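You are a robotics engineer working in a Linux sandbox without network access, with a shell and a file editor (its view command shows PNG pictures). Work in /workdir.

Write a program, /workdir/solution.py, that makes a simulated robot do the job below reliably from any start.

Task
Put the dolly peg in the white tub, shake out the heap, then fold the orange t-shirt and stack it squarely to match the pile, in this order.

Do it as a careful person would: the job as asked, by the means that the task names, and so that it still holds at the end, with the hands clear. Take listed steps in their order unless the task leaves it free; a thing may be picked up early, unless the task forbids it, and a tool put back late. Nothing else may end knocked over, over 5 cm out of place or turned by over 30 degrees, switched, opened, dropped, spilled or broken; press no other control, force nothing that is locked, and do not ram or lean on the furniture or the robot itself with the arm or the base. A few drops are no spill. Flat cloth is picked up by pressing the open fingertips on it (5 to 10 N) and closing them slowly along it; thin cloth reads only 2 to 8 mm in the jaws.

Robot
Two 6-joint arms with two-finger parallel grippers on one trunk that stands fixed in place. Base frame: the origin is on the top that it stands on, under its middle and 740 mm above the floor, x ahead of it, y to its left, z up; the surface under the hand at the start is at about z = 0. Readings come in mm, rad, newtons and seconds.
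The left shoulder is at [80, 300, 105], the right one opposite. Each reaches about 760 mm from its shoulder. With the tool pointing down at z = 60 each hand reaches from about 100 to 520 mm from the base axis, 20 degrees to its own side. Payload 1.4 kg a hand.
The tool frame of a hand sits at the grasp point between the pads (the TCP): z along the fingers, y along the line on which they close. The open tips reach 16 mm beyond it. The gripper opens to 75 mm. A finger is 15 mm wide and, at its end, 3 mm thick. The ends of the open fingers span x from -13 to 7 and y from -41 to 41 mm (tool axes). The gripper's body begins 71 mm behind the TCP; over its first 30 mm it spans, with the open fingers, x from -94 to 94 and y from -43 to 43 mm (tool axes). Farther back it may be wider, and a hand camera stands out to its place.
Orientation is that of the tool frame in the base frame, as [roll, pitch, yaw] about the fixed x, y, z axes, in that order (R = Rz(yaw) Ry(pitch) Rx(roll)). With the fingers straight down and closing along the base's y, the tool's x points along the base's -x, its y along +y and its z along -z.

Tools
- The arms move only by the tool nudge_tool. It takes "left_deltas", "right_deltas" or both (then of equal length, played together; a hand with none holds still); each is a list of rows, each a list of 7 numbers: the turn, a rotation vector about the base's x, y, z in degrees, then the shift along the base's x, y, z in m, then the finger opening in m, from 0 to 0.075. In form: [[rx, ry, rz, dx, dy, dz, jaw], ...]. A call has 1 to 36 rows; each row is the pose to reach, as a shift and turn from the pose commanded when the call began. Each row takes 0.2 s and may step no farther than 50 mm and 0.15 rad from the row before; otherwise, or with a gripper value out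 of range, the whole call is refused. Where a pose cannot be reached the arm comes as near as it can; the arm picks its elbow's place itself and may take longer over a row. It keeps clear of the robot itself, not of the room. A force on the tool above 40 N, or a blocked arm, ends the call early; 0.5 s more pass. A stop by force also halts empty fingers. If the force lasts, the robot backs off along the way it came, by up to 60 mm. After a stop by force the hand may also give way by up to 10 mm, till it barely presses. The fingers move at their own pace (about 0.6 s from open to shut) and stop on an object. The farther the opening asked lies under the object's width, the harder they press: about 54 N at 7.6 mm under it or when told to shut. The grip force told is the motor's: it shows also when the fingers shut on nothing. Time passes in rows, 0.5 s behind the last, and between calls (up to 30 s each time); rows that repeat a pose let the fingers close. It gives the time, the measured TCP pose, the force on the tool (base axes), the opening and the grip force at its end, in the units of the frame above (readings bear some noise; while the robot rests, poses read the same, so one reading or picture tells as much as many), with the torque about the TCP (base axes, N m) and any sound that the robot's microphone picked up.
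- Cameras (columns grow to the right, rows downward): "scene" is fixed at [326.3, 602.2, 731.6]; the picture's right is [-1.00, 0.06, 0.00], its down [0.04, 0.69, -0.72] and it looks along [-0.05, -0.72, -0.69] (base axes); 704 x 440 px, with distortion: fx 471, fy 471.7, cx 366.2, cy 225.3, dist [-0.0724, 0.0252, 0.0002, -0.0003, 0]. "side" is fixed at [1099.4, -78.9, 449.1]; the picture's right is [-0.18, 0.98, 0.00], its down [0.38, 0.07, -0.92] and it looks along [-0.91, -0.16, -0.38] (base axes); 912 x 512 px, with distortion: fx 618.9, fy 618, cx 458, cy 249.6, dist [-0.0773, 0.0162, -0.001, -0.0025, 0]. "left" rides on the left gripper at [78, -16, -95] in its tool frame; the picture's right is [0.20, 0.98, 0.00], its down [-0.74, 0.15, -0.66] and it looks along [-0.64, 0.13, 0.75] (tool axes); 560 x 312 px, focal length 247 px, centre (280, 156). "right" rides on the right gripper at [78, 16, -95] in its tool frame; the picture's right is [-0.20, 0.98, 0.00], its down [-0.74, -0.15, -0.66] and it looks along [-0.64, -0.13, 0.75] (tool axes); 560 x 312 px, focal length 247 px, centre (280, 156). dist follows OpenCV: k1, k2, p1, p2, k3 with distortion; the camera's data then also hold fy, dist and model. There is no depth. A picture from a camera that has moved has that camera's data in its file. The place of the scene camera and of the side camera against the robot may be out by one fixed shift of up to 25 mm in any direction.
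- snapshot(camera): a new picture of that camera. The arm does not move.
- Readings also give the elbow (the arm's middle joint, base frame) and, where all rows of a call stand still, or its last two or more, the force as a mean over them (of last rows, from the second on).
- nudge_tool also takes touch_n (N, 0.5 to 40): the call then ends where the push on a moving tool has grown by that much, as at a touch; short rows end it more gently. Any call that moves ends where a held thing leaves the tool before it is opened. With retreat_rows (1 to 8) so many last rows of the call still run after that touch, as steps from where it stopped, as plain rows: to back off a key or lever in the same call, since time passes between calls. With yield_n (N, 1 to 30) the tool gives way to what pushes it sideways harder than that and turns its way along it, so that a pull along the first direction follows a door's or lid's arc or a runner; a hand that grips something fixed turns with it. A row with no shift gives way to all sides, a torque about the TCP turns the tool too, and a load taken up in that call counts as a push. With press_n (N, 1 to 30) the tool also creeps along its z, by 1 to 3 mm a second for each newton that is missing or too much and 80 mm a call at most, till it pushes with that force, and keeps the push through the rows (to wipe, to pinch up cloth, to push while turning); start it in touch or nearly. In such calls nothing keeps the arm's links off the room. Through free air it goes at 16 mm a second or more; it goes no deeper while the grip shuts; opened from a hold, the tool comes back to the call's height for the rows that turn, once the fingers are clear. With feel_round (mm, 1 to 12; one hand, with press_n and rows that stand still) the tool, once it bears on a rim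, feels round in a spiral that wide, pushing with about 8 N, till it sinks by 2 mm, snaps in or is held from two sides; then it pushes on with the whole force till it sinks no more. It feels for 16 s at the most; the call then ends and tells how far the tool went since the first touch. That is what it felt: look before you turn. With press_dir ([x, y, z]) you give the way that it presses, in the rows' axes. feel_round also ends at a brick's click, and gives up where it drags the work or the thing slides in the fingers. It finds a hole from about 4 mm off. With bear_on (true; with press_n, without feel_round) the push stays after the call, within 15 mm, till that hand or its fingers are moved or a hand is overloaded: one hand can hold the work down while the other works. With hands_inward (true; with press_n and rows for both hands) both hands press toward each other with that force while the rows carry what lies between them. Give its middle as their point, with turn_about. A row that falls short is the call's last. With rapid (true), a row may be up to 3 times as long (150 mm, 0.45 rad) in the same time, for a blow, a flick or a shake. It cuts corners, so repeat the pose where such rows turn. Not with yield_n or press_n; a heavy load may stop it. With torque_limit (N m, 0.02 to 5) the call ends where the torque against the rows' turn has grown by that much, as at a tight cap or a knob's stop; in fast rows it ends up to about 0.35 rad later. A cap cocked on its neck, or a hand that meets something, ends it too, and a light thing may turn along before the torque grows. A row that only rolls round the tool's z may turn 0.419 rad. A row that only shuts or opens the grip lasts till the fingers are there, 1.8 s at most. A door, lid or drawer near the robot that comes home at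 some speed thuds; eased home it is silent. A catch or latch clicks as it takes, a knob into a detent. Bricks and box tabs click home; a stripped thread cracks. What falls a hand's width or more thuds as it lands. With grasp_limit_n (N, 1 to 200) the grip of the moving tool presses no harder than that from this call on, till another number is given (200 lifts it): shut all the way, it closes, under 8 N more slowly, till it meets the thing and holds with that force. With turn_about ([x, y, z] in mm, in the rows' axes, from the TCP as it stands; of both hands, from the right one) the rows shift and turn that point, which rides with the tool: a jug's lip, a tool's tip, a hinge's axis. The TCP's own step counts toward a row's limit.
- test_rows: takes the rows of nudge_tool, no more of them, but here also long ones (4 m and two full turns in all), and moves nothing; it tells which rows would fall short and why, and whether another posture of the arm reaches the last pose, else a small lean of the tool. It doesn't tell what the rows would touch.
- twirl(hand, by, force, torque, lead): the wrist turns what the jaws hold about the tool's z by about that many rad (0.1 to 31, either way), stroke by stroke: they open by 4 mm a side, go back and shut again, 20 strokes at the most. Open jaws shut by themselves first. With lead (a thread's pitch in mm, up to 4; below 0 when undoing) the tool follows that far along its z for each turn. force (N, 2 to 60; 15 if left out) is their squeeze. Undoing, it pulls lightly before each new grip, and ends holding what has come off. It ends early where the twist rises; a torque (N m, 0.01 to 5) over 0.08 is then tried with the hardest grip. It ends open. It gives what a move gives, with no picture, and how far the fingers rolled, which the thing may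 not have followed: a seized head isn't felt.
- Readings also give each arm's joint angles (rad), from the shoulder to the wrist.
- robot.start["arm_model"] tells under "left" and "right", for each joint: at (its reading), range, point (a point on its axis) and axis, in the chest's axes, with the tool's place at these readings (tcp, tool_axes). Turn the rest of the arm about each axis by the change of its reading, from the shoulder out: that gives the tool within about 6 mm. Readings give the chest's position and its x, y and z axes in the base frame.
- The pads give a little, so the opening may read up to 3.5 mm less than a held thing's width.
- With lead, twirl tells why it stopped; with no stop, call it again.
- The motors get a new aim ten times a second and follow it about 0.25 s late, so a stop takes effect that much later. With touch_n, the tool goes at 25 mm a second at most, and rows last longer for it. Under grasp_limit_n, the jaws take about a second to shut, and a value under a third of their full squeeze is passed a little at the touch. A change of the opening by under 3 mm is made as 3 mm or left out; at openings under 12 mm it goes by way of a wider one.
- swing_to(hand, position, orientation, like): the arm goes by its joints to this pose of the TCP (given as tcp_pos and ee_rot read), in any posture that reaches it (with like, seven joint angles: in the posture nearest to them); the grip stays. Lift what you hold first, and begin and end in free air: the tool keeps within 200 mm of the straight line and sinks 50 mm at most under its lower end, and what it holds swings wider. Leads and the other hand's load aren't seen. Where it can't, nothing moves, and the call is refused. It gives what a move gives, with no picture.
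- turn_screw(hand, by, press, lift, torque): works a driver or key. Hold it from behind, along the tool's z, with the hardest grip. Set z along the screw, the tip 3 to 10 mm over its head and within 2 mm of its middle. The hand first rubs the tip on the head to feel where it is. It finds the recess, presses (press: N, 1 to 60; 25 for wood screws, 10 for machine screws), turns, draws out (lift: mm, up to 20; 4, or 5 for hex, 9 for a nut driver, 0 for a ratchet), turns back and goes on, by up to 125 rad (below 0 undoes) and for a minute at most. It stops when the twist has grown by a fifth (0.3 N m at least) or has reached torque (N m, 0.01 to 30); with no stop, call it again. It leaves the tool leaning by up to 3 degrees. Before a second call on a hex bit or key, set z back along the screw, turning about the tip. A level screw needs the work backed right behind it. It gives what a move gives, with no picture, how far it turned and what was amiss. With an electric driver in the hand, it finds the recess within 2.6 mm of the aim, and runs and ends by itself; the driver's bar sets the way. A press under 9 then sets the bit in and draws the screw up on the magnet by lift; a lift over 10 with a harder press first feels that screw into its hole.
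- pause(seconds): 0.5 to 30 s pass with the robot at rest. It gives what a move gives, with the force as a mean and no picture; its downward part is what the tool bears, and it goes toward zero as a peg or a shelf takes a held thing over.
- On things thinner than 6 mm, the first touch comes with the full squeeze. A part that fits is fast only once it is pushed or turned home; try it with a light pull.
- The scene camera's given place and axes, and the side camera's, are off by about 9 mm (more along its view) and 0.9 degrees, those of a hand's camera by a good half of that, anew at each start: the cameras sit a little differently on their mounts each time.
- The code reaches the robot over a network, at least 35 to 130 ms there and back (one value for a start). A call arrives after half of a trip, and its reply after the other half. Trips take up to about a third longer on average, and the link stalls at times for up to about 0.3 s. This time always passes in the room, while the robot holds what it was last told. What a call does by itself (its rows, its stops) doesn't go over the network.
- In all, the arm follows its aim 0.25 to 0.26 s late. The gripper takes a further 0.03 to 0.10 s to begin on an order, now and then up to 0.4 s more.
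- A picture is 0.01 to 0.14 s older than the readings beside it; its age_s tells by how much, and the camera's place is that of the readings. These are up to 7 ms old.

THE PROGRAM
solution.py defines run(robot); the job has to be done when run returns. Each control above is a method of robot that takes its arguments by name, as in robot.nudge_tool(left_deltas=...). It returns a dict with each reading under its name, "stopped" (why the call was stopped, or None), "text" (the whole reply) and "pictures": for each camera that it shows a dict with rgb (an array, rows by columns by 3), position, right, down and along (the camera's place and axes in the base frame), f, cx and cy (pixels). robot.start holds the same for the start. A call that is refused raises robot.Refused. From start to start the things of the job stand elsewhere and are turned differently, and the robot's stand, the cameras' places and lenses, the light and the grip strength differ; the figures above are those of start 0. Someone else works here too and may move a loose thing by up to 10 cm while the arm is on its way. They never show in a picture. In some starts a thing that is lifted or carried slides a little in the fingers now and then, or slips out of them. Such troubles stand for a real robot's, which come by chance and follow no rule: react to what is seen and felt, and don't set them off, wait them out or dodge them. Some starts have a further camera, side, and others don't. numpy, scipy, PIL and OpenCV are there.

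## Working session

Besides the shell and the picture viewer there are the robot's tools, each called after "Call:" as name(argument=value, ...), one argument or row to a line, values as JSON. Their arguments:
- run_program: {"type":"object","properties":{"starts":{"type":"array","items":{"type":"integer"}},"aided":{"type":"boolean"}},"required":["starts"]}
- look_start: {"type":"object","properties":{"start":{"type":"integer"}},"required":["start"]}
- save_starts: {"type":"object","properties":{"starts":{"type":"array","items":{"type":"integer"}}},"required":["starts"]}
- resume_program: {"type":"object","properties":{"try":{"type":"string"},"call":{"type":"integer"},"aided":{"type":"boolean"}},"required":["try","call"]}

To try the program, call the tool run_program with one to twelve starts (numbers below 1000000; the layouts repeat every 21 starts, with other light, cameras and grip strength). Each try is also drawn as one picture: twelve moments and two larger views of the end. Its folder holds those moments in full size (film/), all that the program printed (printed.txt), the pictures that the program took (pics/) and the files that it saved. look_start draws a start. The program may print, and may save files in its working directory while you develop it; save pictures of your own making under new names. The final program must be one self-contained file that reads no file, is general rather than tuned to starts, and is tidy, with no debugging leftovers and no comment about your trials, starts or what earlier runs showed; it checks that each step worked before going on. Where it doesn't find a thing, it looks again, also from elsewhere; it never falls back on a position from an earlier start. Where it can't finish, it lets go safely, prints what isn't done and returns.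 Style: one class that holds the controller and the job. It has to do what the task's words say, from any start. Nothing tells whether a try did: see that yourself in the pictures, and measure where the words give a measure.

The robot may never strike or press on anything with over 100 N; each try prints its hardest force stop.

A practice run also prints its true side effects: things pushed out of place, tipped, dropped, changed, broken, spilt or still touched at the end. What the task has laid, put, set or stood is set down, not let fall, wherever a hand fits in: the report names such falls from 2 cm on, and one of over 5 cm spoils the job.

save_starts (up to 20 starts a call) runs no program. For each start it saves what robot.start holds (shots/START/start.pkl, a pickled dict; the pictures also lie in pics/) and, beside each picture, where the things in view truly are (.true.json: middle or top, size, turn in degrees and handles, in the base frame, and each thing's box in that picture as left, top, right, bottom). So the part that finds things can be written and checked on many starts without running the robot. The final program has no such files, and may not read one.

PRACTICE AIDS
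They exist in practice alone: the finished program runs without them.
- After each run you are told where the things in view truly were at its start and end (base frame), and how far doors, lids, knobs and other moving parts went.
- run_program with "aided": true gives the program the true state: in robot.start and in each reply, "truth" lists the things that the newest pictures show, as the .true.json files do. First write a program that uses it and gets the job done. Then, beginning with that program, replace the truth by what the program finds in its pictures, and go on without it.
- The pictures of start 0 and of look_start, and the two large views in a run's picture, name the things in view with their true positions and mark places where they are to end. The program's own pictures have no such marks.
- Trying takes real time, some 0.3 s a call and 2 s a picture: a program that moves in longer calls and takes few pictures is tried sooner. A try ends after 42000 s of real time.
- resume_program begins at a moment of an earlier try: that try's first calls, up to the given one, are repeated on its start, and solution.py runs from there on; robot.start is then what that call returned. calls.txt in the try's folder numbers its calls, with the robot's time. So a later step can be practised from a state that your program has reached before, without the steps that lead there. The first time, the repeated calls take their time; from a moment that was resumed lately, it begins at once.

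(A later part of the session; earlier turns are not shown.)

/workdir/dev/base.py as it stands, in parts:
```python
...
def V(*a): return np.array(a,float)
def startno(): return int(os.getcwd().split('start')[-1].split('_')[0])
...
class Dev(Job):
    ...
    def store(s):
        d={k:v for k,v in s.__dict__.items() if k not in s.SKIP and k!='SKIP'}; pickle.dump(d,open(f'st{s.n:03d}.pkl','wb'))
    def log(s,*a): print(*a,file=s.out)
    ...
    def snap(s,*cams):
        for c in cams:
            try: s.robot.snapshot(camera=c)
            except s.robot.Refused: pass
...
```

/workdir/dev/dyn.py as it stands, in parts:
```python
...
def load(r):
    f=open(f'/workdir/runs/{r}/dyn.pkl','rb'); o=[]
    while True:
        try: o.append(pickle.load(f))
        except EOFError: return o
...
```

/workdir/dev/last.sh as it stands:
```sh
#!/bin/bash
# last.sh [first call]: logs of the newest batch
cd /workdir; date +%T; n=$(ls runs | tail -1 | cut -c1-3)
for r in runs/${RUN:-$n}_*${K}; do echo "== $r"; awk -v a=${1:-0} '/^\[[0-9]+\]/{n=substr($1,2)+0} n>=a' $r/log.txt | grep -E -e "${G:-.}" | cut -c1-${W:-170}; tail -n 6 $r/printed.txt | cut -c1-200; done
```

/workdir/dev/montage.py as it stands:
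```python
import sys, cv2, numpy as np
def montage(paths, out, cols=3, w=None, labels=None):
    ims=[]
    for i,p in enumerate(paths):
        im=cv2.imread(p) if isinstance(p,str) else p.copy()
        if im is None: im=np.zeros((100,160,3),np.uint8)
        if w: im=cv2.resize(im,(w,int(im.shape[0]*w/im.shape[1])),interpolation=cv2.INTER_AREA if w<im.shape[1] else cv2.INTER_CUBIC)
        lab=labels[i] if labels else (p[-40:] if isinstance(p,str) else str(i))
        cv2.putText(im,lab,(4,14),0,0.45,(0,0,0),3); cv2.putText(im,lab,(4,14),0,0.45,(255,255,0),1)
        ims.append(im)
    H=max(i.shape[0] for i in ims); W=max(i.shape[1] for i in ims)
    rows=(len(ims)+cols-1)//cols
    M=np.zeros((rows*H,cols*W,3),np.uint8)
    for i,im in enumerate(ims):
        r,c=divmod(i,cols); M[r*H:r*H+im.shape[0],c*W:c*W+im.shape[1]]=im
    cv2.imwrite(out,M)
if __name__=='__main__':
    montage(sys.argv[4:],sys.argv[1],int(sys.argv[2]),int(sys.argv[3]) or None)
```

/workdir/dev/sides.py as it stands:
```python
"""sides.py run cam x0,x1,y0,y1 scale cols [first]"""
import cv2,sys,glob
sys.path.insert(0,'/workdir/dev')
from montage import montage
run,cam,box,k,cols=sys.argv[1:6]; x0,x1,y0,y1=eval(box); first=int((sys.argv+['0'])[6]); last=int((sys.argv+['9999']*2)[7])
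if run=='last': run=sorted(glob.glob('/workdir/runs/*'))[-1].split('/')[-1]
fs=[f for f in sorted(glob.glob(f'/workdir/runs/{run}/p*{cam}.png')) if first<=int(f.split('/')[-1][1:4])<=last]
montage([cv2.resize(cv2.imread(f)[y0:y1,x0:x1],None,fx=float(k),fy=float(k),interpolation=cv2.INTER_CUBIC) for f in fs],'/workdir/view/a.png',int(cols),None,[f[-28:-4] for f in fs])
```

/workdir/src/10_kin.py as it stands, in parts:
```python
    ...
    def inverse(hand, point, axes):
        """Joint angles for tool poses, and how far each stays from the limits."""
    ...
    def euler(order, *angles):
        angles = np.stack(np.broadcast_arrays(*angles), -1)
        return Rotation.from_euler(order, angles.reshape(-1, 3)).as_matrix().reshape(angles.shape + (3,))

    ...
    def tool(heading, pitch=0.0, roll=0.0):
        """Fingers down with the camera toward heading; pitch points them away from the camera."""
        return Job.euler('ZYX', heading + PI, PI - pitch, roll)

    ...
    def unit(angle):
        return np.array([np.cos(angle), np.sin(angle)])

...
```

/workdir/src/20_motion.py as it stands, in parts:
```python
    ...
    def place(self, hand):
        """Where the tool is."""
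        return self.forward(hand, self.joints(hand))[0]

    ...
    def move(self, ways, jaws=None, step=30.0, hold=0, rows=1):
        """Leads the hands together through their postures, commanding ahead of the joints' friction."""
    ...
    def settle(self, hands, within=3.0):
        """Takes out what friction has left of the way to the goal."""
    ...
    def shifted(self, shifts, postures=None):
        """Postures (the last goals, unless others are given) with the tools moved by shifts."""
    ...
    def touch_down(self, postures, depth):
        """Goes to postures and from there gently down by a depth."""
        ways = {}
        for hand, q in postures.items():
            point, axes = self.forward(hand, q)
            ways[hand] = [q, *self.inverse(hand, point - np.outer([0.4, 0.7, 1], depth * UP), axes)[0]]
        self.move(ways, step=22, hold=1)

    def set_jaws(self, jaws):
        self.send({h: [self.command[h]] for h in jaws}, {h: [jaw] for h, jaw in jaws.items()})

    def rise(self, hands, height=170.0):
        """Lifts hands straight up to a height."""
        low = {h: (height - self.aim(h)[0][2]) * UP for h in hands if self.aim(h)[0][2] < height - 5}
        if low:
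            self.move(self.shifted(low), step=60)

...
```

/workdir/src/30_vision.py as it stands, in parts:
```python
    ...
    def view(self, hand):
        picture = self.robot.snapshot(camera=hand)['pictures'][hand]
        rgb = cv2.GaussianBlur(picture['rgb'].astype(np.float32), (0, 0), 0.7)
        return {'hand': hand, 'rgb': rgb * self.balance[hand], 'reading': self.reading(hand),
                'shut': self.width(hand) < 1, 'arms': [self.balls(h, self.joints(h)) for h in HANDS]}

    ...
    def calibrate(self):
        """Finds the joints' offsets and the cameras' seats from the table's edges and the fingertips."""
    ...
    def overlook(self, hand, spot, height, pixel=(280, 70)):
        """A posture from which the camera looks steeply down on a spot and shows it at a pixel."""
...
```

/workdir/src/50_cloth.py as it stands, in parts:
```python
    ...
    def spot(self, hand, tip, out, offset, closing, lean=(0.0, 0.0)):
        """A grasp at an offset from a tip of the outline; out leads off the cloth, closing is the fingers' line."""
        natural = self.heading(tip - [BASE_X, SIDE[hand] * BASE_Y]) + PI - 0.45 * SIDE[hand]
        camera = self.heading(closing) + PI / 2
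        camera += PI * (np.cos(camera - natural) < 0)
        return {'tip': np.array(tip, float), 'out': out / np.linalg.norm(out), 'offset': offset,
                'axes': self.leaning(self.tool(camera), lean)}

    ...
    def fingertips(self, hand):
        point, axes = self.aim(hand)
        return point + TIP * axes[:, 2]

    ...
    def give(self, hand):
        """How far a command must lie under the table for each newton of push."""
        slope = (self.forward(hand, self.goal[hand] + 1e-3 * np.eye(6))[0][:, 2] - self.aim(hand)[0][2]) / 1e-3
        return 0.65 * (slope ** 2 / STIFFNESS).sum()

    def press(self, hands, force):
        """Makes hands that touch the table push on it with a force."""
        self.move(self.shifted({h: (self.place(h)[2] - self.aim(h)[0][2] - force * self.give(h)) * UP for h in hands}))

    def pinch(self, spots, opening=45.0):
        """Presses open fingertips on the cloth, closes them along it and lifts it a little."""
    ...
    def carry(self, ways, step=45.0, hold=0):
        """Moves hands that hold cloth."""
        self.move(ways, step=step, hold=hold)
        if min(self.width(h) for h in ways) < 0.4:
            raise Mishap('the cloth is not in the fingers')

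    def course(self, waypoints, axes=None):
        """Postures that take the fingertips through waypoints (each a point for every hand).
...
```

View /workdir/view/a.png

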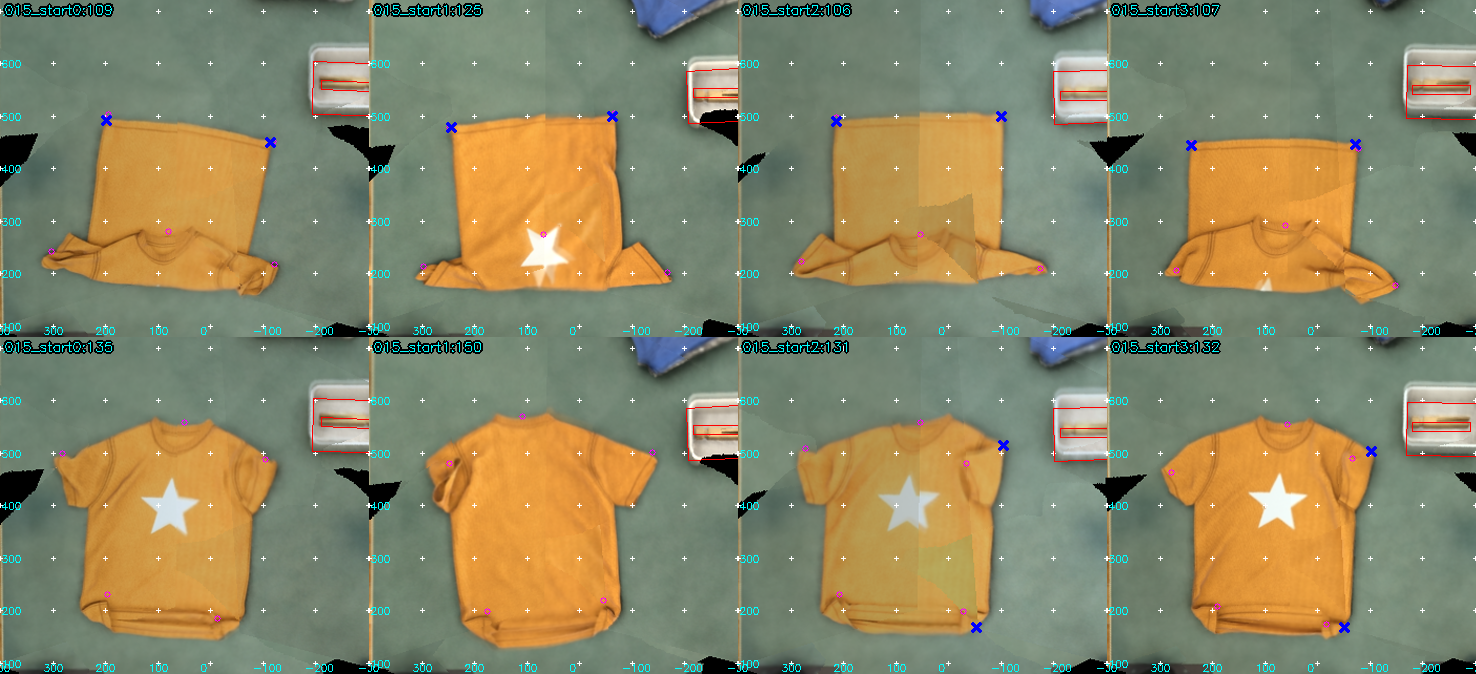

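```bash
cd /workdir; cat > solution.py <<'E'
import sys; sys.path.insert(0,'/workdir/dev')
from base import *
def level(az,pitch,roll):
    "fingers toward az, pitched down; roll 0: camera below, +90deg: camera to the left"
    return Job.euler('ZYZ',az,PI/2+pitch,roll)
def run(robot):
    j=Dev(robot,('020_start1',211))
    try:
        j.move({'right':PARK},step=90)
        ahead=j.unit(0.12); left=j.unit(0.12+PI/2); tip=V(345,105)
        s=j.spot('left',tip,-ahead,17*ahead,ahead,-0.35*left)
        j.pinch({'left':s},50.0); j.snap('side')
        p=j.fingertips('left')
        j.carry(j.course([{'left':p+V(50,0,90)},{'left':p+V(70,0,180)},{'left':V(420,100,300)}],{'left':j.tool(PI/2,0.5)}),hold=2)
        j.snap('side','scene')
        R=level(PI/2,-0.3,0); t=V(420,100,300)+V(0,-32,-42)
        w=j.course([{'right':t-150*R[:,2]}],{'right':R}); j.move(w,{'right':75.},step=70,hold=1); j.log(j.aim('right')[1]); j.view('right'); j.snap('side')
        w=j.course([{'right':t-70*R[:,2]},{'right':t}],{'right':R}); j.move(w,hold=1); j.log(j.aim('right')[1]); j.view('right'); j.snap('side')
        j.set_jaws({'right':0.}); j.set_jaws({'left':40.})
        j.move(j.shifted({'left':V(0,60,60)})); j.snap('side','scene')
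        j.move({'left':PARK},step=90)
        c=V(761,-186); yaw=np.radians(28); out=j.unit(yaw); col=j.unit(yaw+PI/2)
        def at(s,z): return {'right':np.append(c+s*col-25*out,z)}
        j.carry(j.course([{'right':V(560,20,290)},at(125,265)],[{'right':level(1.0,-0.1,0)},{'right':level(yaw,-0.1,0.2)}]),hold=2); j.snap('side','scene')
        way=[(90,225,0.0,0.4),(20,150,0.1,0.8),(-45,90,0.2,1.3),(-82,62,0.3,1.57)]
        w=j.course([at(s,z) for s,z,_,_ in way],[{'right':level(yaw,p,r)} for _,_,p,r in way])
        j.carry({'right':w['right'][:2]},step=25); j.snap('side','scene')
        j.carry({'right':w['right'][2:]},step=25,hold=1); j.log(j.aim('right')[1]); j.snap('side','scene')
        j.set_jaws({'right':22.})
        z=j.aim('right')[1][:,2]
        j.move(j.shifted({'right':-100*V(z[0],z[1],0)+15*UP}),step=25); j.rise(['right']); j.snap('side','scene')
        j.move({'right':j.overlook('right',V(700,-190),330,(280,110))},{'right':0.},step=90,hold=3); j.view('right')
    except RuntimeError as e: print(e); j.snap('scene','side')
    j.store()
E
cat dev/dry.py dev/mock.py; python3 dev/dry.py 1 020_start1 211 2>&1 | tail -30
```

```text
"""dry.py start run call: mock with refind switched off; reports arm gaps"""
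import sys; sys.path.insert(0,'/workdir/dev')
from mock import *
import base
base.Dev.refind=lambda s,h,p:None
note=base.Dev.note
def n2(s,c):
    note(s,c); s.log('      gap',round(s.gap(*[s.balls(h,s.goal[h]) for h in HANDS])),*[I(100*s.aim(h)[1][:,2]) for h in c])
base.Dev.note=n2
k=sys.argv[1]; d=f'/tmp/mock_start{k}'; os.makedirs(d,exist_ok=True); os.chdir(d)
m=Mock(int(k)%21,(sys.argv[2],int(sys.argv[3])) if len(sys.argv)>3 else None); runpy.run_path('/workdir/solution.py')['run'](m)
import re; print(re.sub(r' e\([^)]*\) F\([^)]*\)| w=[\d.]+| t=\S+','',open('log.txt').read().replace('\n      gap',' gap')))
"""kinematic stand-in for the robot: checks row limits and reach"""
import sys,os,pickle,runpy,json,glob
sys.path.insert(0,'/workdir/dev')
from base import *
class Refused(Exception): pass
class Mock:
    Refused=Refused
    def __init__(s,k,state=None):
        s.start=P(f'/workdir/shots/{k}/start.pkl'); s.t=0; s.state=state
        s.truth=json.load(open(f'/workdir/shots/{k}/pics/000_scene.true.json'))['things']; s.start['truth']=s.truth
        s.q={h:np.delete(np.array(s.start[h+'_joint angles']),2) for h in HANDS}; s.jaw={h:75. for h in HANDS}
        if state:
            d=P(f'/workdir/runs/{state[0]}/st{state[1]:03d}.pkl'); s.q,s.jaw=dict(d['command']),dict(d['jaw']); s.start.update(s.reply())
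    def reply(s):
        r={'stopped':None,'text':'left_','time_s':round(s.t,1),'truth':s.truth}
        for h in HANDS: r.update({h+'_contact_force':[0,0,0],h+'_wrist_torque':[0,0,0],h+'_grip_width':max(s.jaw[h],4),h+'_joint angles':list(np.insert(s.q[h],2,0))})
        return r
    def nudge_tool(s,left_deltas=None,right_deltas=None,rapid=False,**kw):
        k=3 if rapid else 1
        for h,rows in (('left',left_deltas),('right',right_deltas)):
            if rows is None: continue
            assert 1<=len(rows)<=36; a=p0,R0=Job.forward(h,s.q[h])
            for i,w in enumerate(rows):
                b=(p0+1000*np.array(w[3:6]),Rotation.from_rotvec(w[:3],degrees=True).as_matrix()@R0)
                assert np.linalg.norm(a[0]-b[0])<=50*k and Rotation.from_matrix(a[1]@b[1].T).magnitude()<=0.15*k and 0<=w[6]<=0.075,(h,i,w)
                q,m=Job.inverse(h,*b); assert m>-0.16,(h,i,b[0],q); a=b
                low=min((b[0][2]+b[1][2]@BODY.T).min(),b[0][2]+20)
                if low<3: print('low',h,I(b[0]),round(low),file=sys.stderr)
            s.q[h]=q; s.jaw[h]=1000*rows[-1][6]; n=len(rows)
        s.t+=0.2*n+0.5
        return s.reply()
    def pause(s,seconds): s.t+=seconds; return s.reply()
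    def snapshot(s,camera):
        pic=s.start['pictures'].get(camera,s.start['pictures']['left'])
        if s.state and camera in HANDS:
            f=[f for f in sorted(glob.glob(f'/workdir/runs/{s.state[0]}/p*_{camera}.pkl')) if abs(P(f)['reading'][camera]-s.q[camera]).max()<0.08 and int(f.split('/')[-1][1:4])<=s.state[1]]
            if f: pic=P(f[-1])
        return {'pictures':{camera:pic},'truth':s.truth,'stopped':None,'text':''}
if __name__=='__main__':
    state=(sys.argv[2],int(sys.argv[3])) if len(sys.argv)>3 else None
    for k in sys.argv[1].split(','):
        d=f'/tmp/mock_start{k}'; os.makedirs(d,exist_ok=True); os.chdir(d)
        m=Mock(int(k)%21,state); runpy.run_path('/workdir/solution.py')['run'](m); print('mock ok',k,round(m.t),'s',file=sys.stderr)
[213] send<pinch  |l (363,113,61) gap 393 (4,-34,-94)
[214] send<pinch  |l (362,113,41) gap 391 (4,-34,-94)
[215] send<touch_down  |l (361,114,-2) gap 388 (4,-34,-94)
[216] send<press  |l (361,114,-21) gap 388 (4,-34,-94)
[217] send<pinch  |l (361,114,-21) gap 388 (4,-34,-94)
[218] send<pinch  |l (362,113,49) gap 390 (4,-34,-94)
[220] send  |l (405,108,320) gap 409 (30,-62,-73)
[223] send  |r (420,-88,208) gap 195 (-3,99,-12)
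[[-0.08 -1.   -0.03]
 [-0.12 -0.02  0.99]
 [-0.99  0.08 -0.12]]
[226] send  |r (423,55,248) gap 51 (-7,100,-3)
[[ 0.05 -1.   -0.07]
 [-0.02 -0.07  1.  ]
 [-1.   -0.05 -0.03]]
[229] send<set_jaws  |r (423,55,248) gap 51 (-7,100,-3)
[230] send<set_jaws  |l (405,108,320) gap 51 (30,-62,-73)
[231] send  |l (407,171,380) gap 136 (47,-64,-61)
[234] send  |l (224,373,330) gap 348 (66,28,-70)
[235] send  |r (673,-100,269) gap 462 (86,50,9)
[238] send  |r (716,-188,145) gap 497 (89,44,-10)
[241] send  |r (762,-278,60) gap 500 (88,39,-26)
[[-0.41  0.22  0.88]
 [ 0.91  0.14  0.39]
 [-0.03  0.97 -0.26]]
[244] send<set_jaws  |r (762,-278,60) gap 500 (88,39,-26)
[245] send  |r (672,-317,88) gap 502 (88,39,-26)
[246] send<rise  |r (673,-317,181) gap 502 (88,39,-26)
[249] send  |r (635,-213,196) gap 499 (49,46,-74)
```

```bash
cd /workdir; sed -i 's/V(420,100,300)/V(430,100,265)/g' solution.py; python3 dev/dry.py 1 020_start1 211 2>&1 | sed -n '7,20p'
```

```text
[218] send<pinch  |l (362,113,49) gap 390 (4,-34,-94)
[220] send  |l (417,107,286) gap 413 (23,-59,-77)
[223] send  |r (429,-88,173) gap 195 (-4,99,-12)
[[-0.08 -1.   -0.04]
 [-0.13 -0.02  0.99]
 [-0.99  0.09 -0.12]]
[226] send  |r (432,55,213) gap 51 (-10,99,-4)
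[[ 0.05 -0.99 -0.1 ]
 [-0.04 -0.1   0.99]
 [-1.   -0.05 -0.04]]
[229] send<set_jaws  |r (432,55,213) gap 51 (-10,99,-4)
[230] send<set_jaws  |l (417,107,286) gap 51 (23,-59,-77)
[231] send  |l (418,171,346) gap 135 (42,-60,-68)
[234] send  |l (224,373,330) gap 365 (66,28,-70)
```

Call:
resume_program(
  try="020_start1",
  call=211,
  aided=true,
)

```text
start 1: the program ran to its end; ended at 312 s after 40 calls; force stops 0; side effects: none; picture: runs/022_start1/film.png
truly, at the start (base frame, mm): dolly peg middle [451.0, -272.0, 9.0], turned 3.0 degrees; dolly tub top [538.0, -276.0, 4.0], turned 2.0 degrees; orange t-shirt middle [236.0, -197.0, 32.0], its own corners (two of the hem, then the upper outer ends) [[240.0, -276.0, 1.0], [231.0, -204.0, 1.0], [334.0, -148.0, 1.0], [159.0, -252.0, 1.0]], the middle of its top edge [258.0, -113.0, 5.0], 21% lying open; white tub middle [538.0, -276.0, 23.0], turned 2.0 degrees; brass thumb nut middle [500.0, 336.0, -185.0], turned -180.0 degrees; brass thumb nut middle [554.0, 336.0, -185.0], turned -180.0 degrees; fretwork board middle [527.0, 228.0, -190.0], turned 180.0 degrees; brass thumb nut middle [608.0, 336.0, -185.0], turned -180.0 degrees; folded blue t-shirt middle [761.0, -186.0, 31.0], turned 28.0 degrees; folded white t-shirt middle [773.0, -184.0, 10.0], turned 25.0 degrees
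truly, at the end (base frame, mm): dolly peg middle [543.0, -272.0, 13.0], turned 0.0 degrees; dolly tub top [538.0, -276.0, 4.0], turned 2.0 degrees; orange t-shirt middle [770.0, -208.0, 64.0], its own corners (two of the hem, then the upper outer ends) [[692.0, -153.0, 54.0], [733.0, -137.0, 43.0], [803.0, -56.0, 21.0], [768.0, -239.0, 57.0]], the middle of its top edge [702.0, -178.0, 43.0], 21% lying open; folded blue t-shirt middle [749.0, -202.0, 31.0], turned 14.0 degrees; white tub middle [538.0, -276.0, 23.0], turned 2.0 degrees; folded white t-shirt middle [770.0, -187.0, 10.0], turned 24.0 degrees
```

```bash
cd /workdir; dev/last.sh; python3 dev/sides.py last side 150,800,60,512 0.8 3
```

```text
22:46:15
== runs/022_start1
[212]  t=267/1  |r (233,-365,341) e(0,9,5) F(0,2,-2) w=0.0
[213] pinch t=270/4  |l (364,111,72) e(2,-1,2) F(1,1,2) w=74.8
    refind left (345,105) (-1,9)
[215] pinch t=272/6  |l (362,123,49) e(2,1,-1) F(0,-1,2) w=50.6
[216] touch_down<pinch t=274/16  |l (362,123,15) e(1,1,8) F(-1,-1,8) w=50.4
[217] press<pinch t=274/23  |l (362,123,15) e(2,1,10) F(-2,0,9) w=50.2
[218] pinch t=282/102  |l (376,119,15) e(16,-3,10) F(1,0,8) w=6.6
[219] pinch t=283/114  |l (362,127,39) e(1,5,-1) F(0,-1,-2) w=4.0
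[221]  t=286/139  |l (422,113,272) e(-4,3,-5) F(-4,2,-6) w=4.0
[224]  t=289/159  |r (431,-92,173) e(1,-1,-7) F(0,-1,2) w=74.8
[[-0.08 -1.   -0.04]
 [-0.13 -0.02  0.99]
 [-0.99  0.09 -0.12]]
[227]  t=291/178  |r (431,52,228) e(0,-1,4) F(0,0,3) w=74.8
[[ 0.05 -0.99 -0.1 ]
 [-0.04 -0.1   0.99]
 [-1.   -0.05 -0.04]]
[230] set_jaws t=294/199  |r (432,52,228) e(0,0,5) F(-2,0,1) w=5.1
[231] set_jaws t=295/211  |l (422,112,273) e(-4,3,-4) F(1,1,2) w=39.8
[232]  t=296/224  |l (418,173,334) e(-8,3,-3) F(-1,0,-3) w=39.8
[235]  t=298/245  |l (228,369,338) e(-5,-4,2) F(0,0,1) w=39.8
[236]  t=301/271  |r (664,-96,260) e(-3,0,-4) F(-5,-1,-2) w=4.8
[239]  t=304/303  |r (713,-188,153) e(-2,-1,2) F(-8,-1,0) w=4.8
[242]  t=306/331  |r (764,-276,74) e(1,0,8) F(-8,2,1) w=4.6
[[-0.41  0.22  0.88]
 [ 0.91  0.14  0.39]
 [-0.03  0.97 -0.26]]
[245] set_jaws t=307/344  |r (764,-276,74) e(0,1,7) F(-7,2,2) w=21.8
[246]  t=309/357  |r (674,-316,65) e(0,-1,-16) F(5,-1,-2) w=21.8
[247] rise t=310/364  |r (679,-317,178) e(4,-1,8) F(0,1,1) w=21.8
[250]  t=312/367  |r (634,-212,211) e(-1,3,9) F(-3,1,0) w=0.0
```

View /workdir/view/a.png

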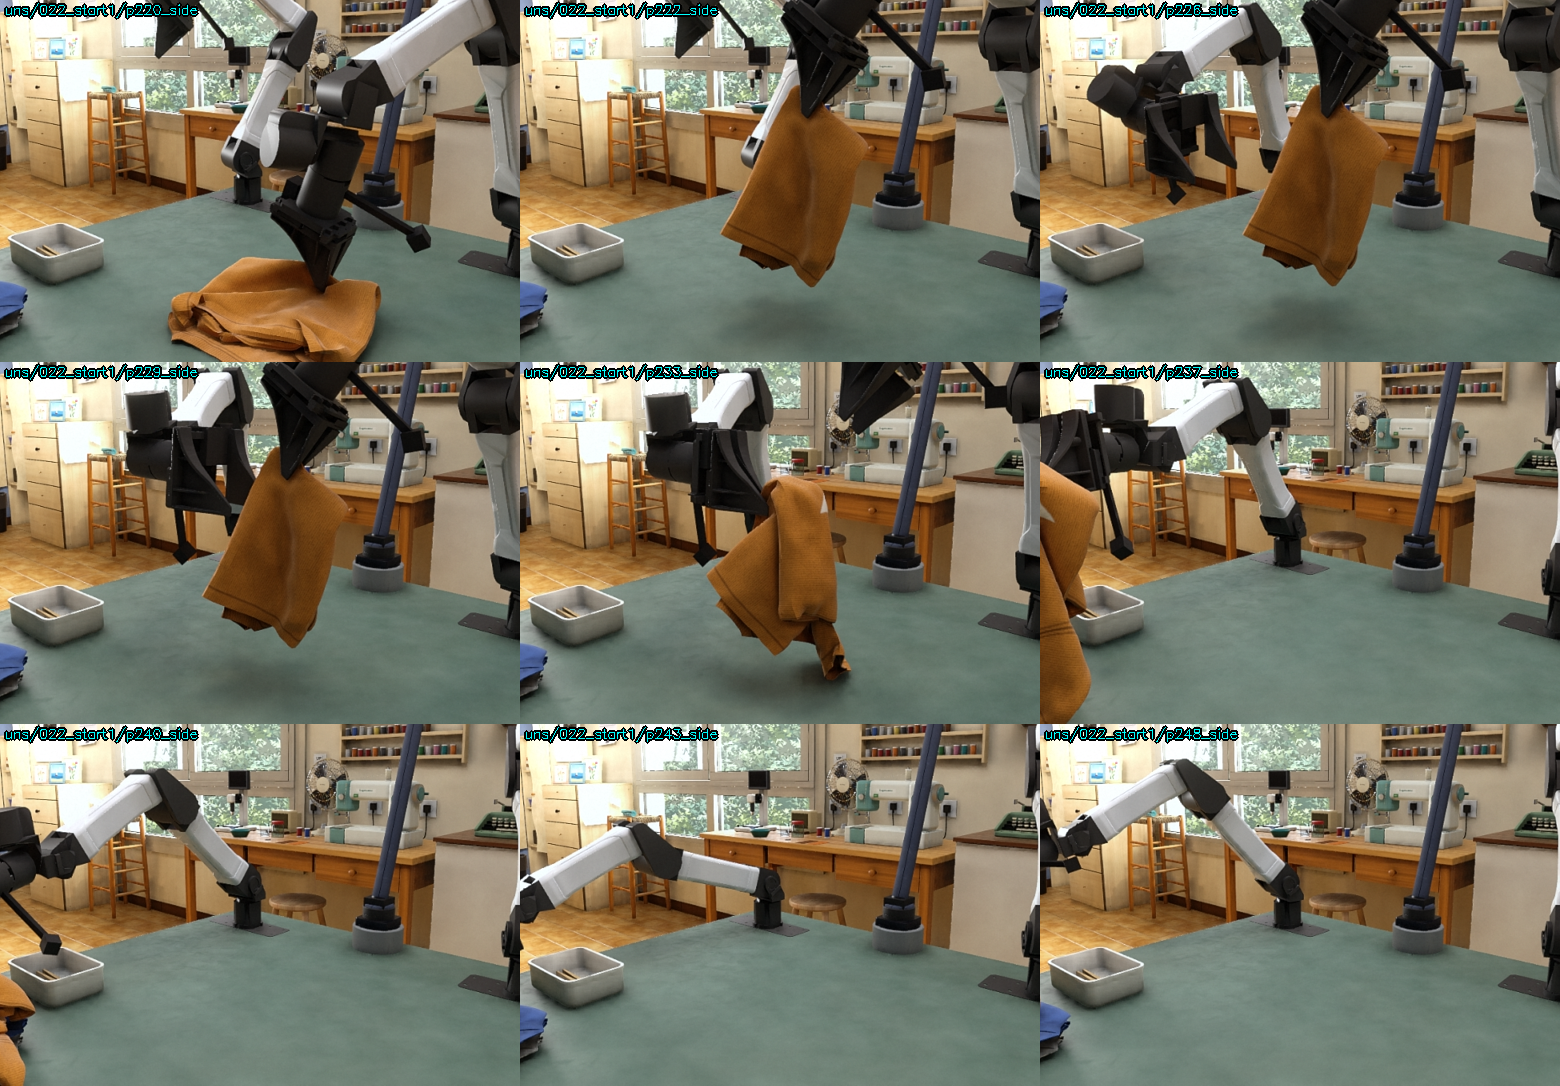

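```bash
cd /workdir; python3 dev/sides.py 022_start1 scene 40,440,20,340 1.3 3; cp view/a.png view/b.png; python3 - <<'E'
import json,glob,numpy as np
for k in range(21):
    t=json.load(open(f'/workdir/shots/{k}/pics/000_scene.true.json'))['things']
    b=[x for x in t if 'blue' in x['name']][0]; tub=[x for x in t if x['name']=='white tub'][0]
    c=np.array(b['centre'][:2]); y=np.radians(b['yaw']); o=np.array([np.cos(y),np.sin(y)]); l=np.array([-o[1],o[0]])
    R=lambda p:round(np.hypot(p[0]-60,p[1]+300)); L=lambda p:round(np.hypot(p[0]-60,p[1]-300))
    print(k,c,b['yaw'],b['size'],'R centre',R(c),'near',R(c-94*o),'far',R(c+94*o),'foldmid',R(c-114*l),'colmid',R(c+114*l),'far corners',R(c+94*o-114*l),R(c+94*o+114*l),'L: nearcol',L(c-94*o+114*l),'colmid',L(c+114*l),'tub',tub['centre'][:2])
E
```

```text
0 [ 807. -180.] -5.0 [189.0, 229.0, 21.0] R centre 757 near 666 far 848 foldmid 737 colmid 792 far corners 831 880 L: nearcol 754 colmid 841 tub [552.0, -265.0]
1 [ 761. -186.] 28.0 [189.0, 229.0, 21.0] R centre 710 near 622 far 800 foldmid 755 colmid 682 far corners 839 775 L: nearcol 709 colmid 753 tub [538.0, -276.0]
2 [ 763. -242.] 20.0 [189.0, 229.0, 21.0] R centre 705 near 615 far 796 foldmid 744 colmid 684 far corners 830 778 L: nearcol 741 colmid 794 tub [536.0, -271.0]
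3 [ 812. -163.] 30.0 [189.0, 229.0, 21.0] R centre 764 near 677 far 853 foldmid 810 colmid 734 far corners 894 826 L: nearcol 739 colmid 785 tub [545.0, -240.0]
4 [ 777. -206.] 20.0 [189.0, 229.0, 21.0] R centre 723 near 632 far 815 foldmid 756 colmid 707 far corners 845 801 L: nearcol 730 colmid 787 tub [542.0, -308.0]
5 [ 797. -202.] -3.0 [189.0, 229.0, 21.0] R centre 743 near 651 far 836 foldmid 731 colmid 773 far corners 825 862 L: nearcol 754 colmid 838 tub [552.0, -258.0]
6 [ 763. -157.] 5.0 [189.0, 229.0, 21.0] R centre 717 near 624 far 811 foldmid 714 colmid 739 far corners 807 830 L: nearcol 695 colmid 773 tub [544.0, -294.0]
7 [ 745. -189.] 17.0 [189.0, 229.0, 21.0] R centre 694 near 601 far 787 foldmid 718 colmid 688 far corners 809 782 L: nearcol 694 colmid 754 tub [536.0, -287.0]
8 [ 770. -216.] 27.0 [189.0, 229.0, 21.0] R centre 715 near 628 far 804 foldmid 762 colmid 684 far corners 846 776 L: nearcol 734 colmid 778 tub [552.0, -299.0]
9 [ 774. -156.] -19.0 [189.0, 229.0, 21.0] R centre 728 near 649 far 811 foldmid 678 colmid 792 far corners 766 869 L: nearcol 734 colmid 828 tub [551.0, -314.0]
10 [ 730. -194.] 8.0 [189.0, 229.0, 21.0] R centre 678 near 584 far 772 foldmid 686 colmid 690 far corners 779 782 L: nearcol 686 colmid 757 tub [544.0, -263.0]
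11 [ 777. -220.] 28.0 [189.0, 229.0, 21.0] R centre 721 near 635 far 810 foldmid 771 colmid 688 far corners 854 780 L: nearcol 743 colmid 785 tub [557.0, -298.0]
12 [ 762. -174.] 11.0 [189.0, 229.0, 21.0] R centre 713 near 619 far 807 foldmid 724 colmid 721 far corners 817 814 L: nearcol 700 colmid 771 tub [554.0, -295.0]
13 [ 734. -267.] 7.0 [189.0, 229.0, 21.0] R centre 675 near 581 far 769 foldmid 693 colmid 676 far corners 784 770 L: nearcol 733 colmid 801 tub [550.0, -255.0]
14 [ 776. -214.] 8.0 [189.0, 229.0, 21.0] R centre 721 near 627 far 815 foldmid 732 colmid 728 far corners 825 821 L: nearcol 735 colmid 807 tub [550.0, -284.0]
15 [ 770. -155.] -17.0 [189.0, 229.0, 21.0] R centre 725 near 644 far 808 foldmid 678 colmid 786 far corners 767 863 L: nearcol 727 colmid 820 tub [548.0, -285.0]
16 [ 765. -226.] -3.0 [189.0, 229.0, 21.0] R centre 709 near 616 far 802 foldmid 700 colmid 735 far corners 794 825 L: nearcol 739 colmid 822 tub [554.0, -298.0]
17 [ 748. -221.] 20.0 [189.0, 229.0, 21.0] R centre 693 near 601 far 784 foldmid 728 colmid 675 far corners 815 769 L: nearcol 716 colmid 770 tub [545.0, -275.0]
18 [ 770. -180.] 14.0 [189.0, 229.0, 21.0] R centre 720 near 626 far 814 foldmid 738 colmid 720 far corners 829 814 L: nearcol 709 colmid 776 tub [542.0, -285.0]
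19 [ 756. -229.] -7.0 [189.0, 229.0, 21.0] R centre 700 near 608 far 792 foldmid 683 colmid 733 far corners 777 822 L: nearcol 737 colmid 823 tub [542.0, -281.0]
20 [ 800. -194.] 35.0 [189.0, 229.0, 21.0] R centre 748 near 665 far 833 foldmid 805 colmid 703 far corners 885 793 L: nearcol 751 colmid 785 tub [549.0, -244.0]
```

View /workdir/view/b.png

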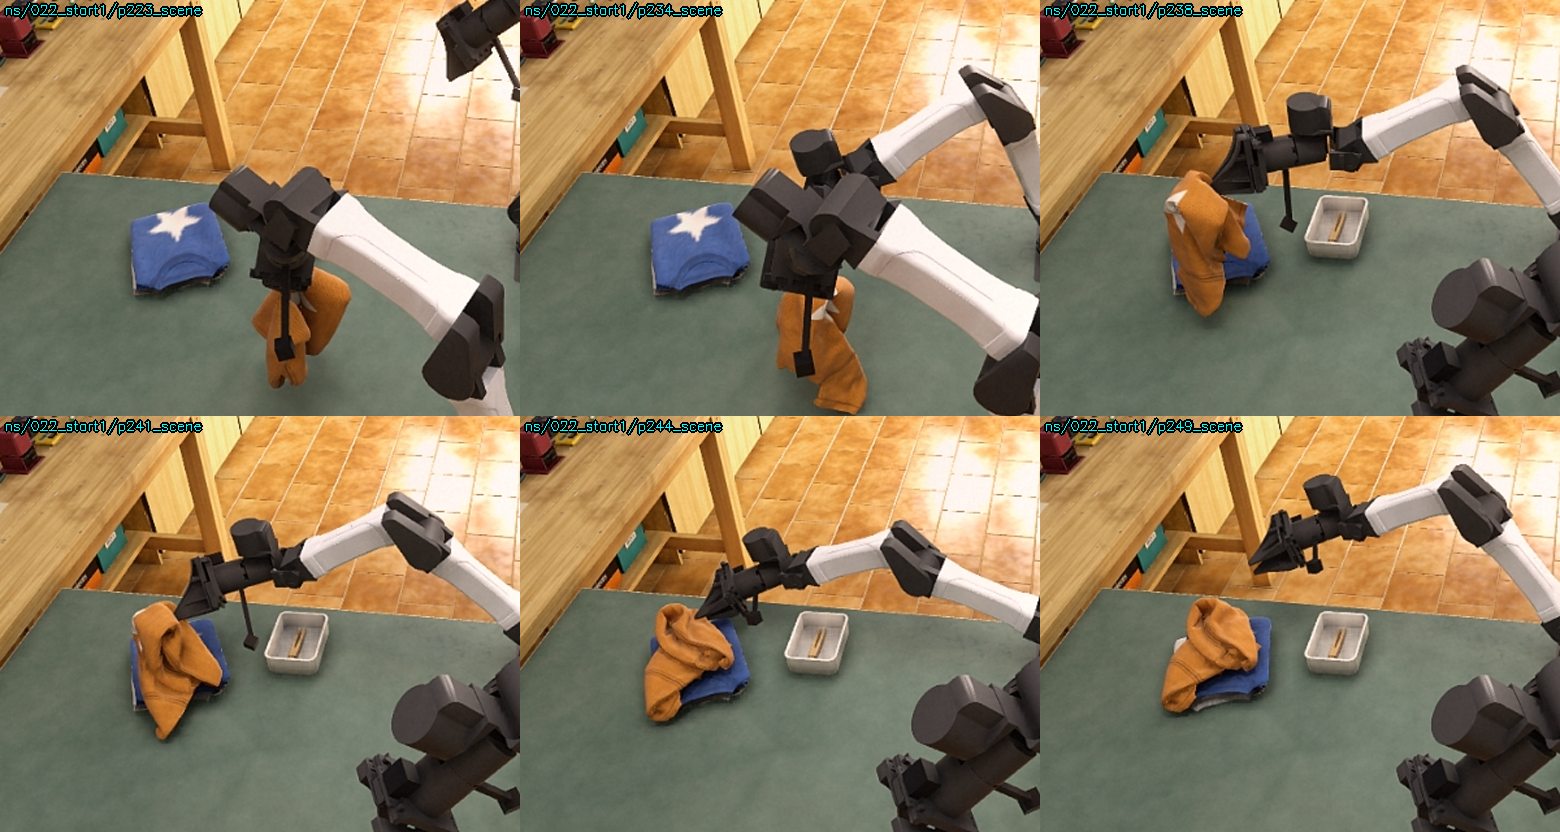

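```bash
cd /workdir; cat > solution.py <<'E'
import sys; sys.path.insert(0,'/workdir/dev')
from base import *
def level(az,pitch,roll):
    return Job.euler('ZYZ',az,PI/2+pitch,roll)
def run(robot):
    j=Dev(robot); k=startno(); T={t['name']:t for t in j.truth}; j.calibrate(); h='right'
    def tell(tag):
        j.snap('scene'); j.log(tag,*[(t['name'][7:12],t['centre'],t['yaw']) for t in j.truth if t['name'].startswith('folded')])
    def frame(name):
        t=T[f'folded {name} t-shirt']; y=np.radians(t['yaw']); return V(*t['centre'][:2]),j.unit(y),y
    def q(name,s,z,w,pitch,roll=PI/2):
        c,o,y=frame(name); R=level(y,pitch,roll); low=R[:,1]*-np.sign(R[2,1])
        q,m=j.inverse(h,np.append(c+(s-94.5)*o,z)-TIP*R[:,2]-(w/2+3)*low,R); assert m>0,(q,m); return q
    def press_drag(name,s,z,force,far,pitch=0.7):
        j.move({h:[q(name,s,z+100,0,pitch),q(name,s,z+30,0,pitch)]},{h:0},step=70,hold=1); j.settle([h])
        j.touch_down({h:q(name,s,z+14,0,pitch)},22); j.press([h],force); tell('pressed')
        for _ in range(2): j.move(j.shifted({h:np.append(-far/2*frame(name)[1],0)}),step=8,hold=1); tell('dragged')
        j.rise([h])
    try:
        tell('start'); j.move({'left':PARK},step=90)
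        if k in (0,5):
            w=60; p=0.5
            j.move({h:[q('white',-25,130,w,p),q('white',-22,30,w,p)]},{h:w},step=70,hold=1)
            j.touch_down({h:q('white',-22,14,w,p)},22); up=j.place(h)[2]-j.aim(h)[0][2]-8-3*j.give(h)
            j.move({h:q('white',-22,up,w,p)},hold=1); j.view(h)
            for s in (10,35): j.move({h:q('white',s,up,w,p)},step=8 if k==0 else 40,hold=1); tell('wedge'); j.view(h)
            j.move({h:q('white',35,25,w,p)},step=8,hold=1); tell('up'); j.view(h)
        if k in (1,2): press_drag('blue',45,42,3 if k==1 else 12,50)
        if k in (4,12):
            j.move({h:[q('blue',-25,130,0,0.8),q('blue',-22,33,0,0.8)]},{h:0},step=70,hold=1); j.settle([h]); j.view(h)
            j.move({h:q('blue',40,33,0,0.8)},step=8,hold=1); tell('pushed'); j.view(h)
            j.move({h:[q('blue',25,40,0,0.8),q('blue',20,120,0,0.8)]})
            press_drag('white',17,21,5 if k==4 else 15,40,0.8)
    except (RuntimeError,AssertionError) as e: print(repr(e)); j.snap('scene','side')
    j.store()
E
for k in 0 5 1 2 4 12; do python3 dev/dry.py $k 2>&1 | grep -vE "^\[|^ " | head -3; done
```

```text
low right (703,-170,-1) -5
low right (702,-170,-19) -23
low right (702,-170,-19) -23
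low right (691,-194,0) -4
low right (690,-194,-18) -21
low right (690,-194,-18) -21
AssertionError((array([-0.02,  1.16,  0.24,  0.93,  1.19,  1.22]), np.float64(-0.9866237464732717)))
start ('blue ', [761.0, -186.0, 31.0], 28.0) ('white', [773.0, -184.0, 10.0], 25.0)

AssertionError((array([-0.09,  1.06,  0.44,  0.82,  1.24,  1.28]), np.float64(-0.0014868308068839153)))
start ('blue ', [763.0, -242.0, 31.0], 20.0) ('white', [769.0, -239.0, 10.0], 17.0)

AssertionError((array([-0.03,  1.17,  0.24,  1.  ,  1.31,  1.29]), np.float64(-0.23799187950489503)))
start ('blue ', [777.0, -206.0, 31.0], 20.0) ('white', [783.0, -204.0, 10.0], 18.0)
pushed ('blue ', [777.0, -206.0, 31.0], 20.0) ('white', [783.0, -204.0, 10.0], 18.0)
low right (678,-184,-37) -17
low right (677,-184,-63) -43
low right (674,-185,-89) -69
```

```bash
cd /workdir; sed -i 's/R=level(y,pitch,roll)/R=level(y if k in (0,5) else 0.0,pitch,roll)/; s/pitch=0.7/pitch=0.55/; s/,0,0.8)/,0,0.6)/g; s/,40,0.8)/,40,0.6)/' solution.py; for k in 0 5 1 2 4 12; do python3 dev/dry.py $k 2>/dev/null | grep -E "Error" | head -3; done
```

```text
(no output)
```

Call:
run_program(
  starts=[0,5,1,2,4,12],
  aided=true,
)

```text
start 0: the program ran to its end; ended at 30 s after 37 calls; force stops 0; side effects: none; picture: runs/023_start0/film.png
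truly, at the start (base frame, mm): dolly peg middle [442.0, -236.0, 9.0], turned -20.0 degrees; dolly tub top [552.0, -265.0, 4.0], turned -1.0 degrees; orange t-shirt middle [254.0, -203.0, 32.0], its own corners (two of the hem, then the upper outer ends) [[250.0, -124.0, 1.0], [259.0, -196.0, 1.0], [156.0, -252.0, 1.0], [331.0, -148.0, 1.0]], the middle of its top edge [232.0, -287.0, 5.0], 21% lying open; white tub middle [552.0, -265.0, 23.0], turned -1.0 degrees; folded blue t-shirt middle [807.0, -180.0, 31.0], turned -5.0 degrees; folded white t-shirt middle [819.0, -182.0, 10.0], turned -7.0 degrees
truly, at the end (base frame, mm): dolly peg middle [442.0, -236.0, 9.0], turned -20.0 degrees; dolly tub top [551.0, -265.0, 4.0], turned 0.0 degrees; orange t-shirt middle [254.0, -203.0, 32.0], its own corners (two of the hem, then the upper outer ends) [[250.0, -124.0, 1.0], [259.0, -196.0, 1.0], [156.0, -252.0, 1.0], [331.0, -148.0, 1.0]], the middle of its top edge [232.0, -287.0, 5.0], 21% lying open; folded blue t-shirt middle [842.0, -184.0, 31.0], turned -7.0 degrees; folded white t-shirt middle [856.0, -186.0, 10.0], turned -10.0 degrees; white tub middle [551.0, -265.0, 23.0], turned 0.0 degrees

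start 5: the program ran to its end; ended at 26 s after 31 calls; force stops 1, the hardest at 40 N; side effects: none; picture: runs/023_start5/film.png
truly, at the start (base frame, mm): dolly peg middle [454.0, -317.0, 9.0], turned 17.0 degrees; dolly tub top [552.0, -258.0, 4.0], turned -1.0 degrees; orange t-shirt middle [254.0, -203.0, 32.0], its own corners (two of the hem, then the upper outer ends) [[250.0, -124.0, 1.0], [259.0, -196.0, 1.0], [156.0, -252.0, 1.0], [331.0, -148.0, 1.0]], the middle of its top edge [232.0, -287.0, 5.0], 21% lying open; white tub middle [552.0, -258.0, 23.0], turned -1.0 degrees; folded blue t-shirt middle [797.0, -202.0, 31.0], turned -3.0 degrees; folded white t-shirt middle [808.0, -204.0, 10.0], turned -6.0 degrees
truly, at the end (base frame, mm): dolly peg middle [454.0, -317.0, 9.0], turned 17.0 degrees; dolly tub top [549.0, -258.0, 4.0], turned 0.0 degrees; orange t-shirt middle [254.0, -203.0, 32.0], its own corners (two of the hem, then the upper outer ends) [[250.0, -124.0, 1.0], [259.0, -196.0, 1.0], [156.0, -252.0, 1.0], [331.0, -148.0, 1.0]], the middle of its top edge [232.0, -287.0, 5.0], 21% lying open; folded blue t-shirt middle [798.0, -202.0, 31.0], turned -3.0 degrees; folded white t-shirt middle [809.0, -204.0, 10.0], turned -6.0 degrees; white tub middle [549.0, -258.0, 23.0], turned 0.0 degrees
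Mishap('a move was cut short')

start 1: the program ran to its end; ended at 30 s after 34 calls; force stops 0; side effects: none; picture: runs/023_start1/film.png
truly, at the start (base frame, mm): dolly peg middle [451.0, -272.0, 9.0], turned 3.0 degrees; dolly tub top [538.0, -276.0, 4.0], turned 2.0 degrees; orange t-shirt middle [236.0, -197.0, 32.0], its own corners (two of the hem, then the upper outer ends) [[240.0, -276.0, 1.0], [231.0, -204.0, 1.0], [334.0, -148.0, 1.0], [159.0, -252.0, 1.0]], the middle of its top edge [258.0, -113.0, 5.0], 21% lying open; white tub middle [538.0, -276.0, 23.0], turned 2.0 degrees; brass thumb nut middle [500.0, 336.0, -185.0], turned -180.0 degrees; brass thumb nut middle [554.0, 336.0, -185.0], turned -180.0 degrees; fretwork board middle [527.0, 228.0, -190.0], turned 180.0 degrees; brass thumb nut middle [608.0, 336.0, -185.0], turned -180.0 degrees; folded blue t-shirt middle [761.0, -186.0, 31.0], turned 28.0 degrees; folded white t-shirt middle [773.0, -184.0, 10.0], turned 25.0 degrees
truly, at the end (base frame, mm): dolly peg middle [451.0, -272.0, 9.0], turned 3.0 degrees; dolly tub top [538.0, -276.0, 4.0], turned 2.0 degrees; orange t-shirt middle [236.0, -197.0, 32.0], its own corners (two of the hem, then the upper outer ends) [[240.0, -276.0, 1.0], [231.0, -204.0, 1.0], [334.0, -148.0, 1.0], [159.0, -252.0, 1.0]], the middle of its top edge [258.0, -113.0, 5.0], 21% lying open; folded blue t-shirt middle [751.0, -191.0, 31.0], turned 27.0 degrees; folded white t-shirt middle [764.0, -188.0, 10.0], turned 25.0 degrees; white tub middle [538.0, -276.0, 23.0], turned 2.0 degrees

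start 2: the program ran to its end; ended at 31 s after 34 calls; force stops 0; side effects: none; picture: runs/023_start2/film.png
truly, at the start (base frame, mm): dolly peg middle [447.0, -257.0, 9.0], turned -1.0 degrees; dolly tub top [536.0, -271.0, 4.0], turned 1.0 degrees; orange t-shirt middle [254.0, -203.0, 32.0], its own corners (two of the hem, then the upper outer ends) [[250.0, -124.0, 1.0], [259.0, -196.0, 1.0], [156.0, -252.0, 1.0], [331.0, -148.0, 1.0]], the middle of its top edge [232.0, -287.0, 5.0], 21% lying open; white tub middle [536.0, -271.0, 23.0], turned 1.0 degrees; folded blue t-shirt middle [763.0, -242.0, 31.0], turned 20.0 degrees; folded white t-shirt middle [769.0, -239.0, 10.0], turned 17.0 degrees
truly, at the end (base frame, mm): dolly peg middle [447.0, -257.0, 9.0], turned -1.0 degrees; dolly tub top [526.0, -272.0, 4.0], turned -1.0 degrees; orange t-shirt middle [254.0, -203.0, 32.0], its own corners (two of the hem, then the upper outer ends) [[250.0, -124.0, 1.0], [259.0, -196.0, 1.0], [156.0, -252.0, 1.0], [331.0, -148.0, 1.0]], the middle of its top edge [232.0, -287.0, 5.0], 21% lying open; folded blue t-shirt middle [741.0, -248.0, 31.0], turned 21.0 degrees; folded white t-shirt middle [742.0, -247.0, 10.0], turned 18.0 degrees; white tub middle [526.0, -272.0, 23.0], turned -1.0 degrees

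start 4: the program ran to its end; ended at 35 s after 40 calls; force stops 0; side effects: none; picture: runs/023_start4/film.png
truly, at the start (base frame, mm): dolly peg middle [447.0, -279.0, 9.0], turned 13.0 degrees; dolly tub top [542.0, -308.0, 4.0], turned 4.0 degrees; orange t-shirt middle [236.0, -197.0, 32.0], its own corners (two of the hem, then the upper outer ends) [[240.0, -276.0, 1.0], [231.0, -204.0, 1.0], [334.0, -148.0, 1.0], [159.0, -252.0, 1.0]], the middle of its top edge [258.0, -113.0, 5.0], 21% lying open; white tub middle [542.0, -308.0, 23.0], turned 4.0 degrees; folded blue t-shirt middle [777.0, -206.0, 31.0], turned 20.0 degrees; folded white t-shirt middle [783.0, -204.0, 10.0], turned 18.0 degrees; slab glass board middle [97.0, 228.0, -196.0], turned 180.0 degrees
truly, at the end (base frame, mm): dolly peg middle [447.0, -279.0, 9.0], turned 13.0 degrees; dolly tub top [520.0, -312.0, 4.0], turned 4.0 degrees; orange t-shirt middle [236.0, -197.0, 32.0], its own corners (two of the hem, then the upper outer ends) [[240.0, -276.0, 1.0], [231.0, -204.0, 1.0], [334.0, -148.0, 1.0], [159.0, -252.0, 1.0]], the middle of its top edge [258.0, -113.0, 5.0], 21% lying open; folded blue t-shirt middle [803.0, -197.0, 31.0], turned 20.0 degrees; folded white t-shirt middle [784.0, -204.0, 10.0], turned 18.0 degrees; white tub middle [520.0, -312.0, 23.0], turned 4.0 degrees

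start 12: the program ran to its end; ended at 37 s after 39 calls; force stops 0; side effects: dolly tub is still touched; picture: runs/023_start12/film.png
truly, at the start (base frame, mm): dolly peg middle [434.0, -232.0, 9.0], turned -15.0 degrees; dolly tub top [554.0, -295.0, 4.0], turned -9.0 degrees; orange t-shirt middle [236.0, -197.0, 32.0], its own corners (two of the hem, then the upper outer ends) [[240.0, -276.0, 1.0], [231.0, -204.0, 1.0], [334.0, -148.0, 1.0], [159.0, -252.0, 1.0]], the middle of its top edge [258.0, -113.0, 5.0], 21% lying open; white tub middle [554.0, -295.0, 23.0], turned -9.0 degrees; folded blue t-shirt middle [762.0, -174.0, 31.0], turned 11.0 degrees; folded white t-shirt middle [764.0, -172.0, 10.0], turned 9.0 degrees
truly, at the end (base frame, mm): dolly peg middle [434.0, -232.0, 9.0], turned -15.0 degrees; dolly tub top [553.0, -293.0, 4.0], turned -11.0 degrees; orange t-shirt middle [236.0, -197.0, 32.0], its own corners (two of the hem, then the upper outer ends) [[240.0, -276.0, 1.0], [231.0, -204.0, 1.0], [334.0, -148.0, 1.0], [159.0, -252.0, 1.0]], the middle of its top edge [258.0, -113.0, 5.0], 21% lying open; folded white t-shirt middle [764.0, -172.0, 10.0], turned 9.0 degrees; folded blue t-shirt middle [797.0, -168.0, 31.0], turned 11.0 degrees; white tub middle [553.0, -293.0, 23.0], turned -11.0 degrees
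Mishap('a move was cut short')
```

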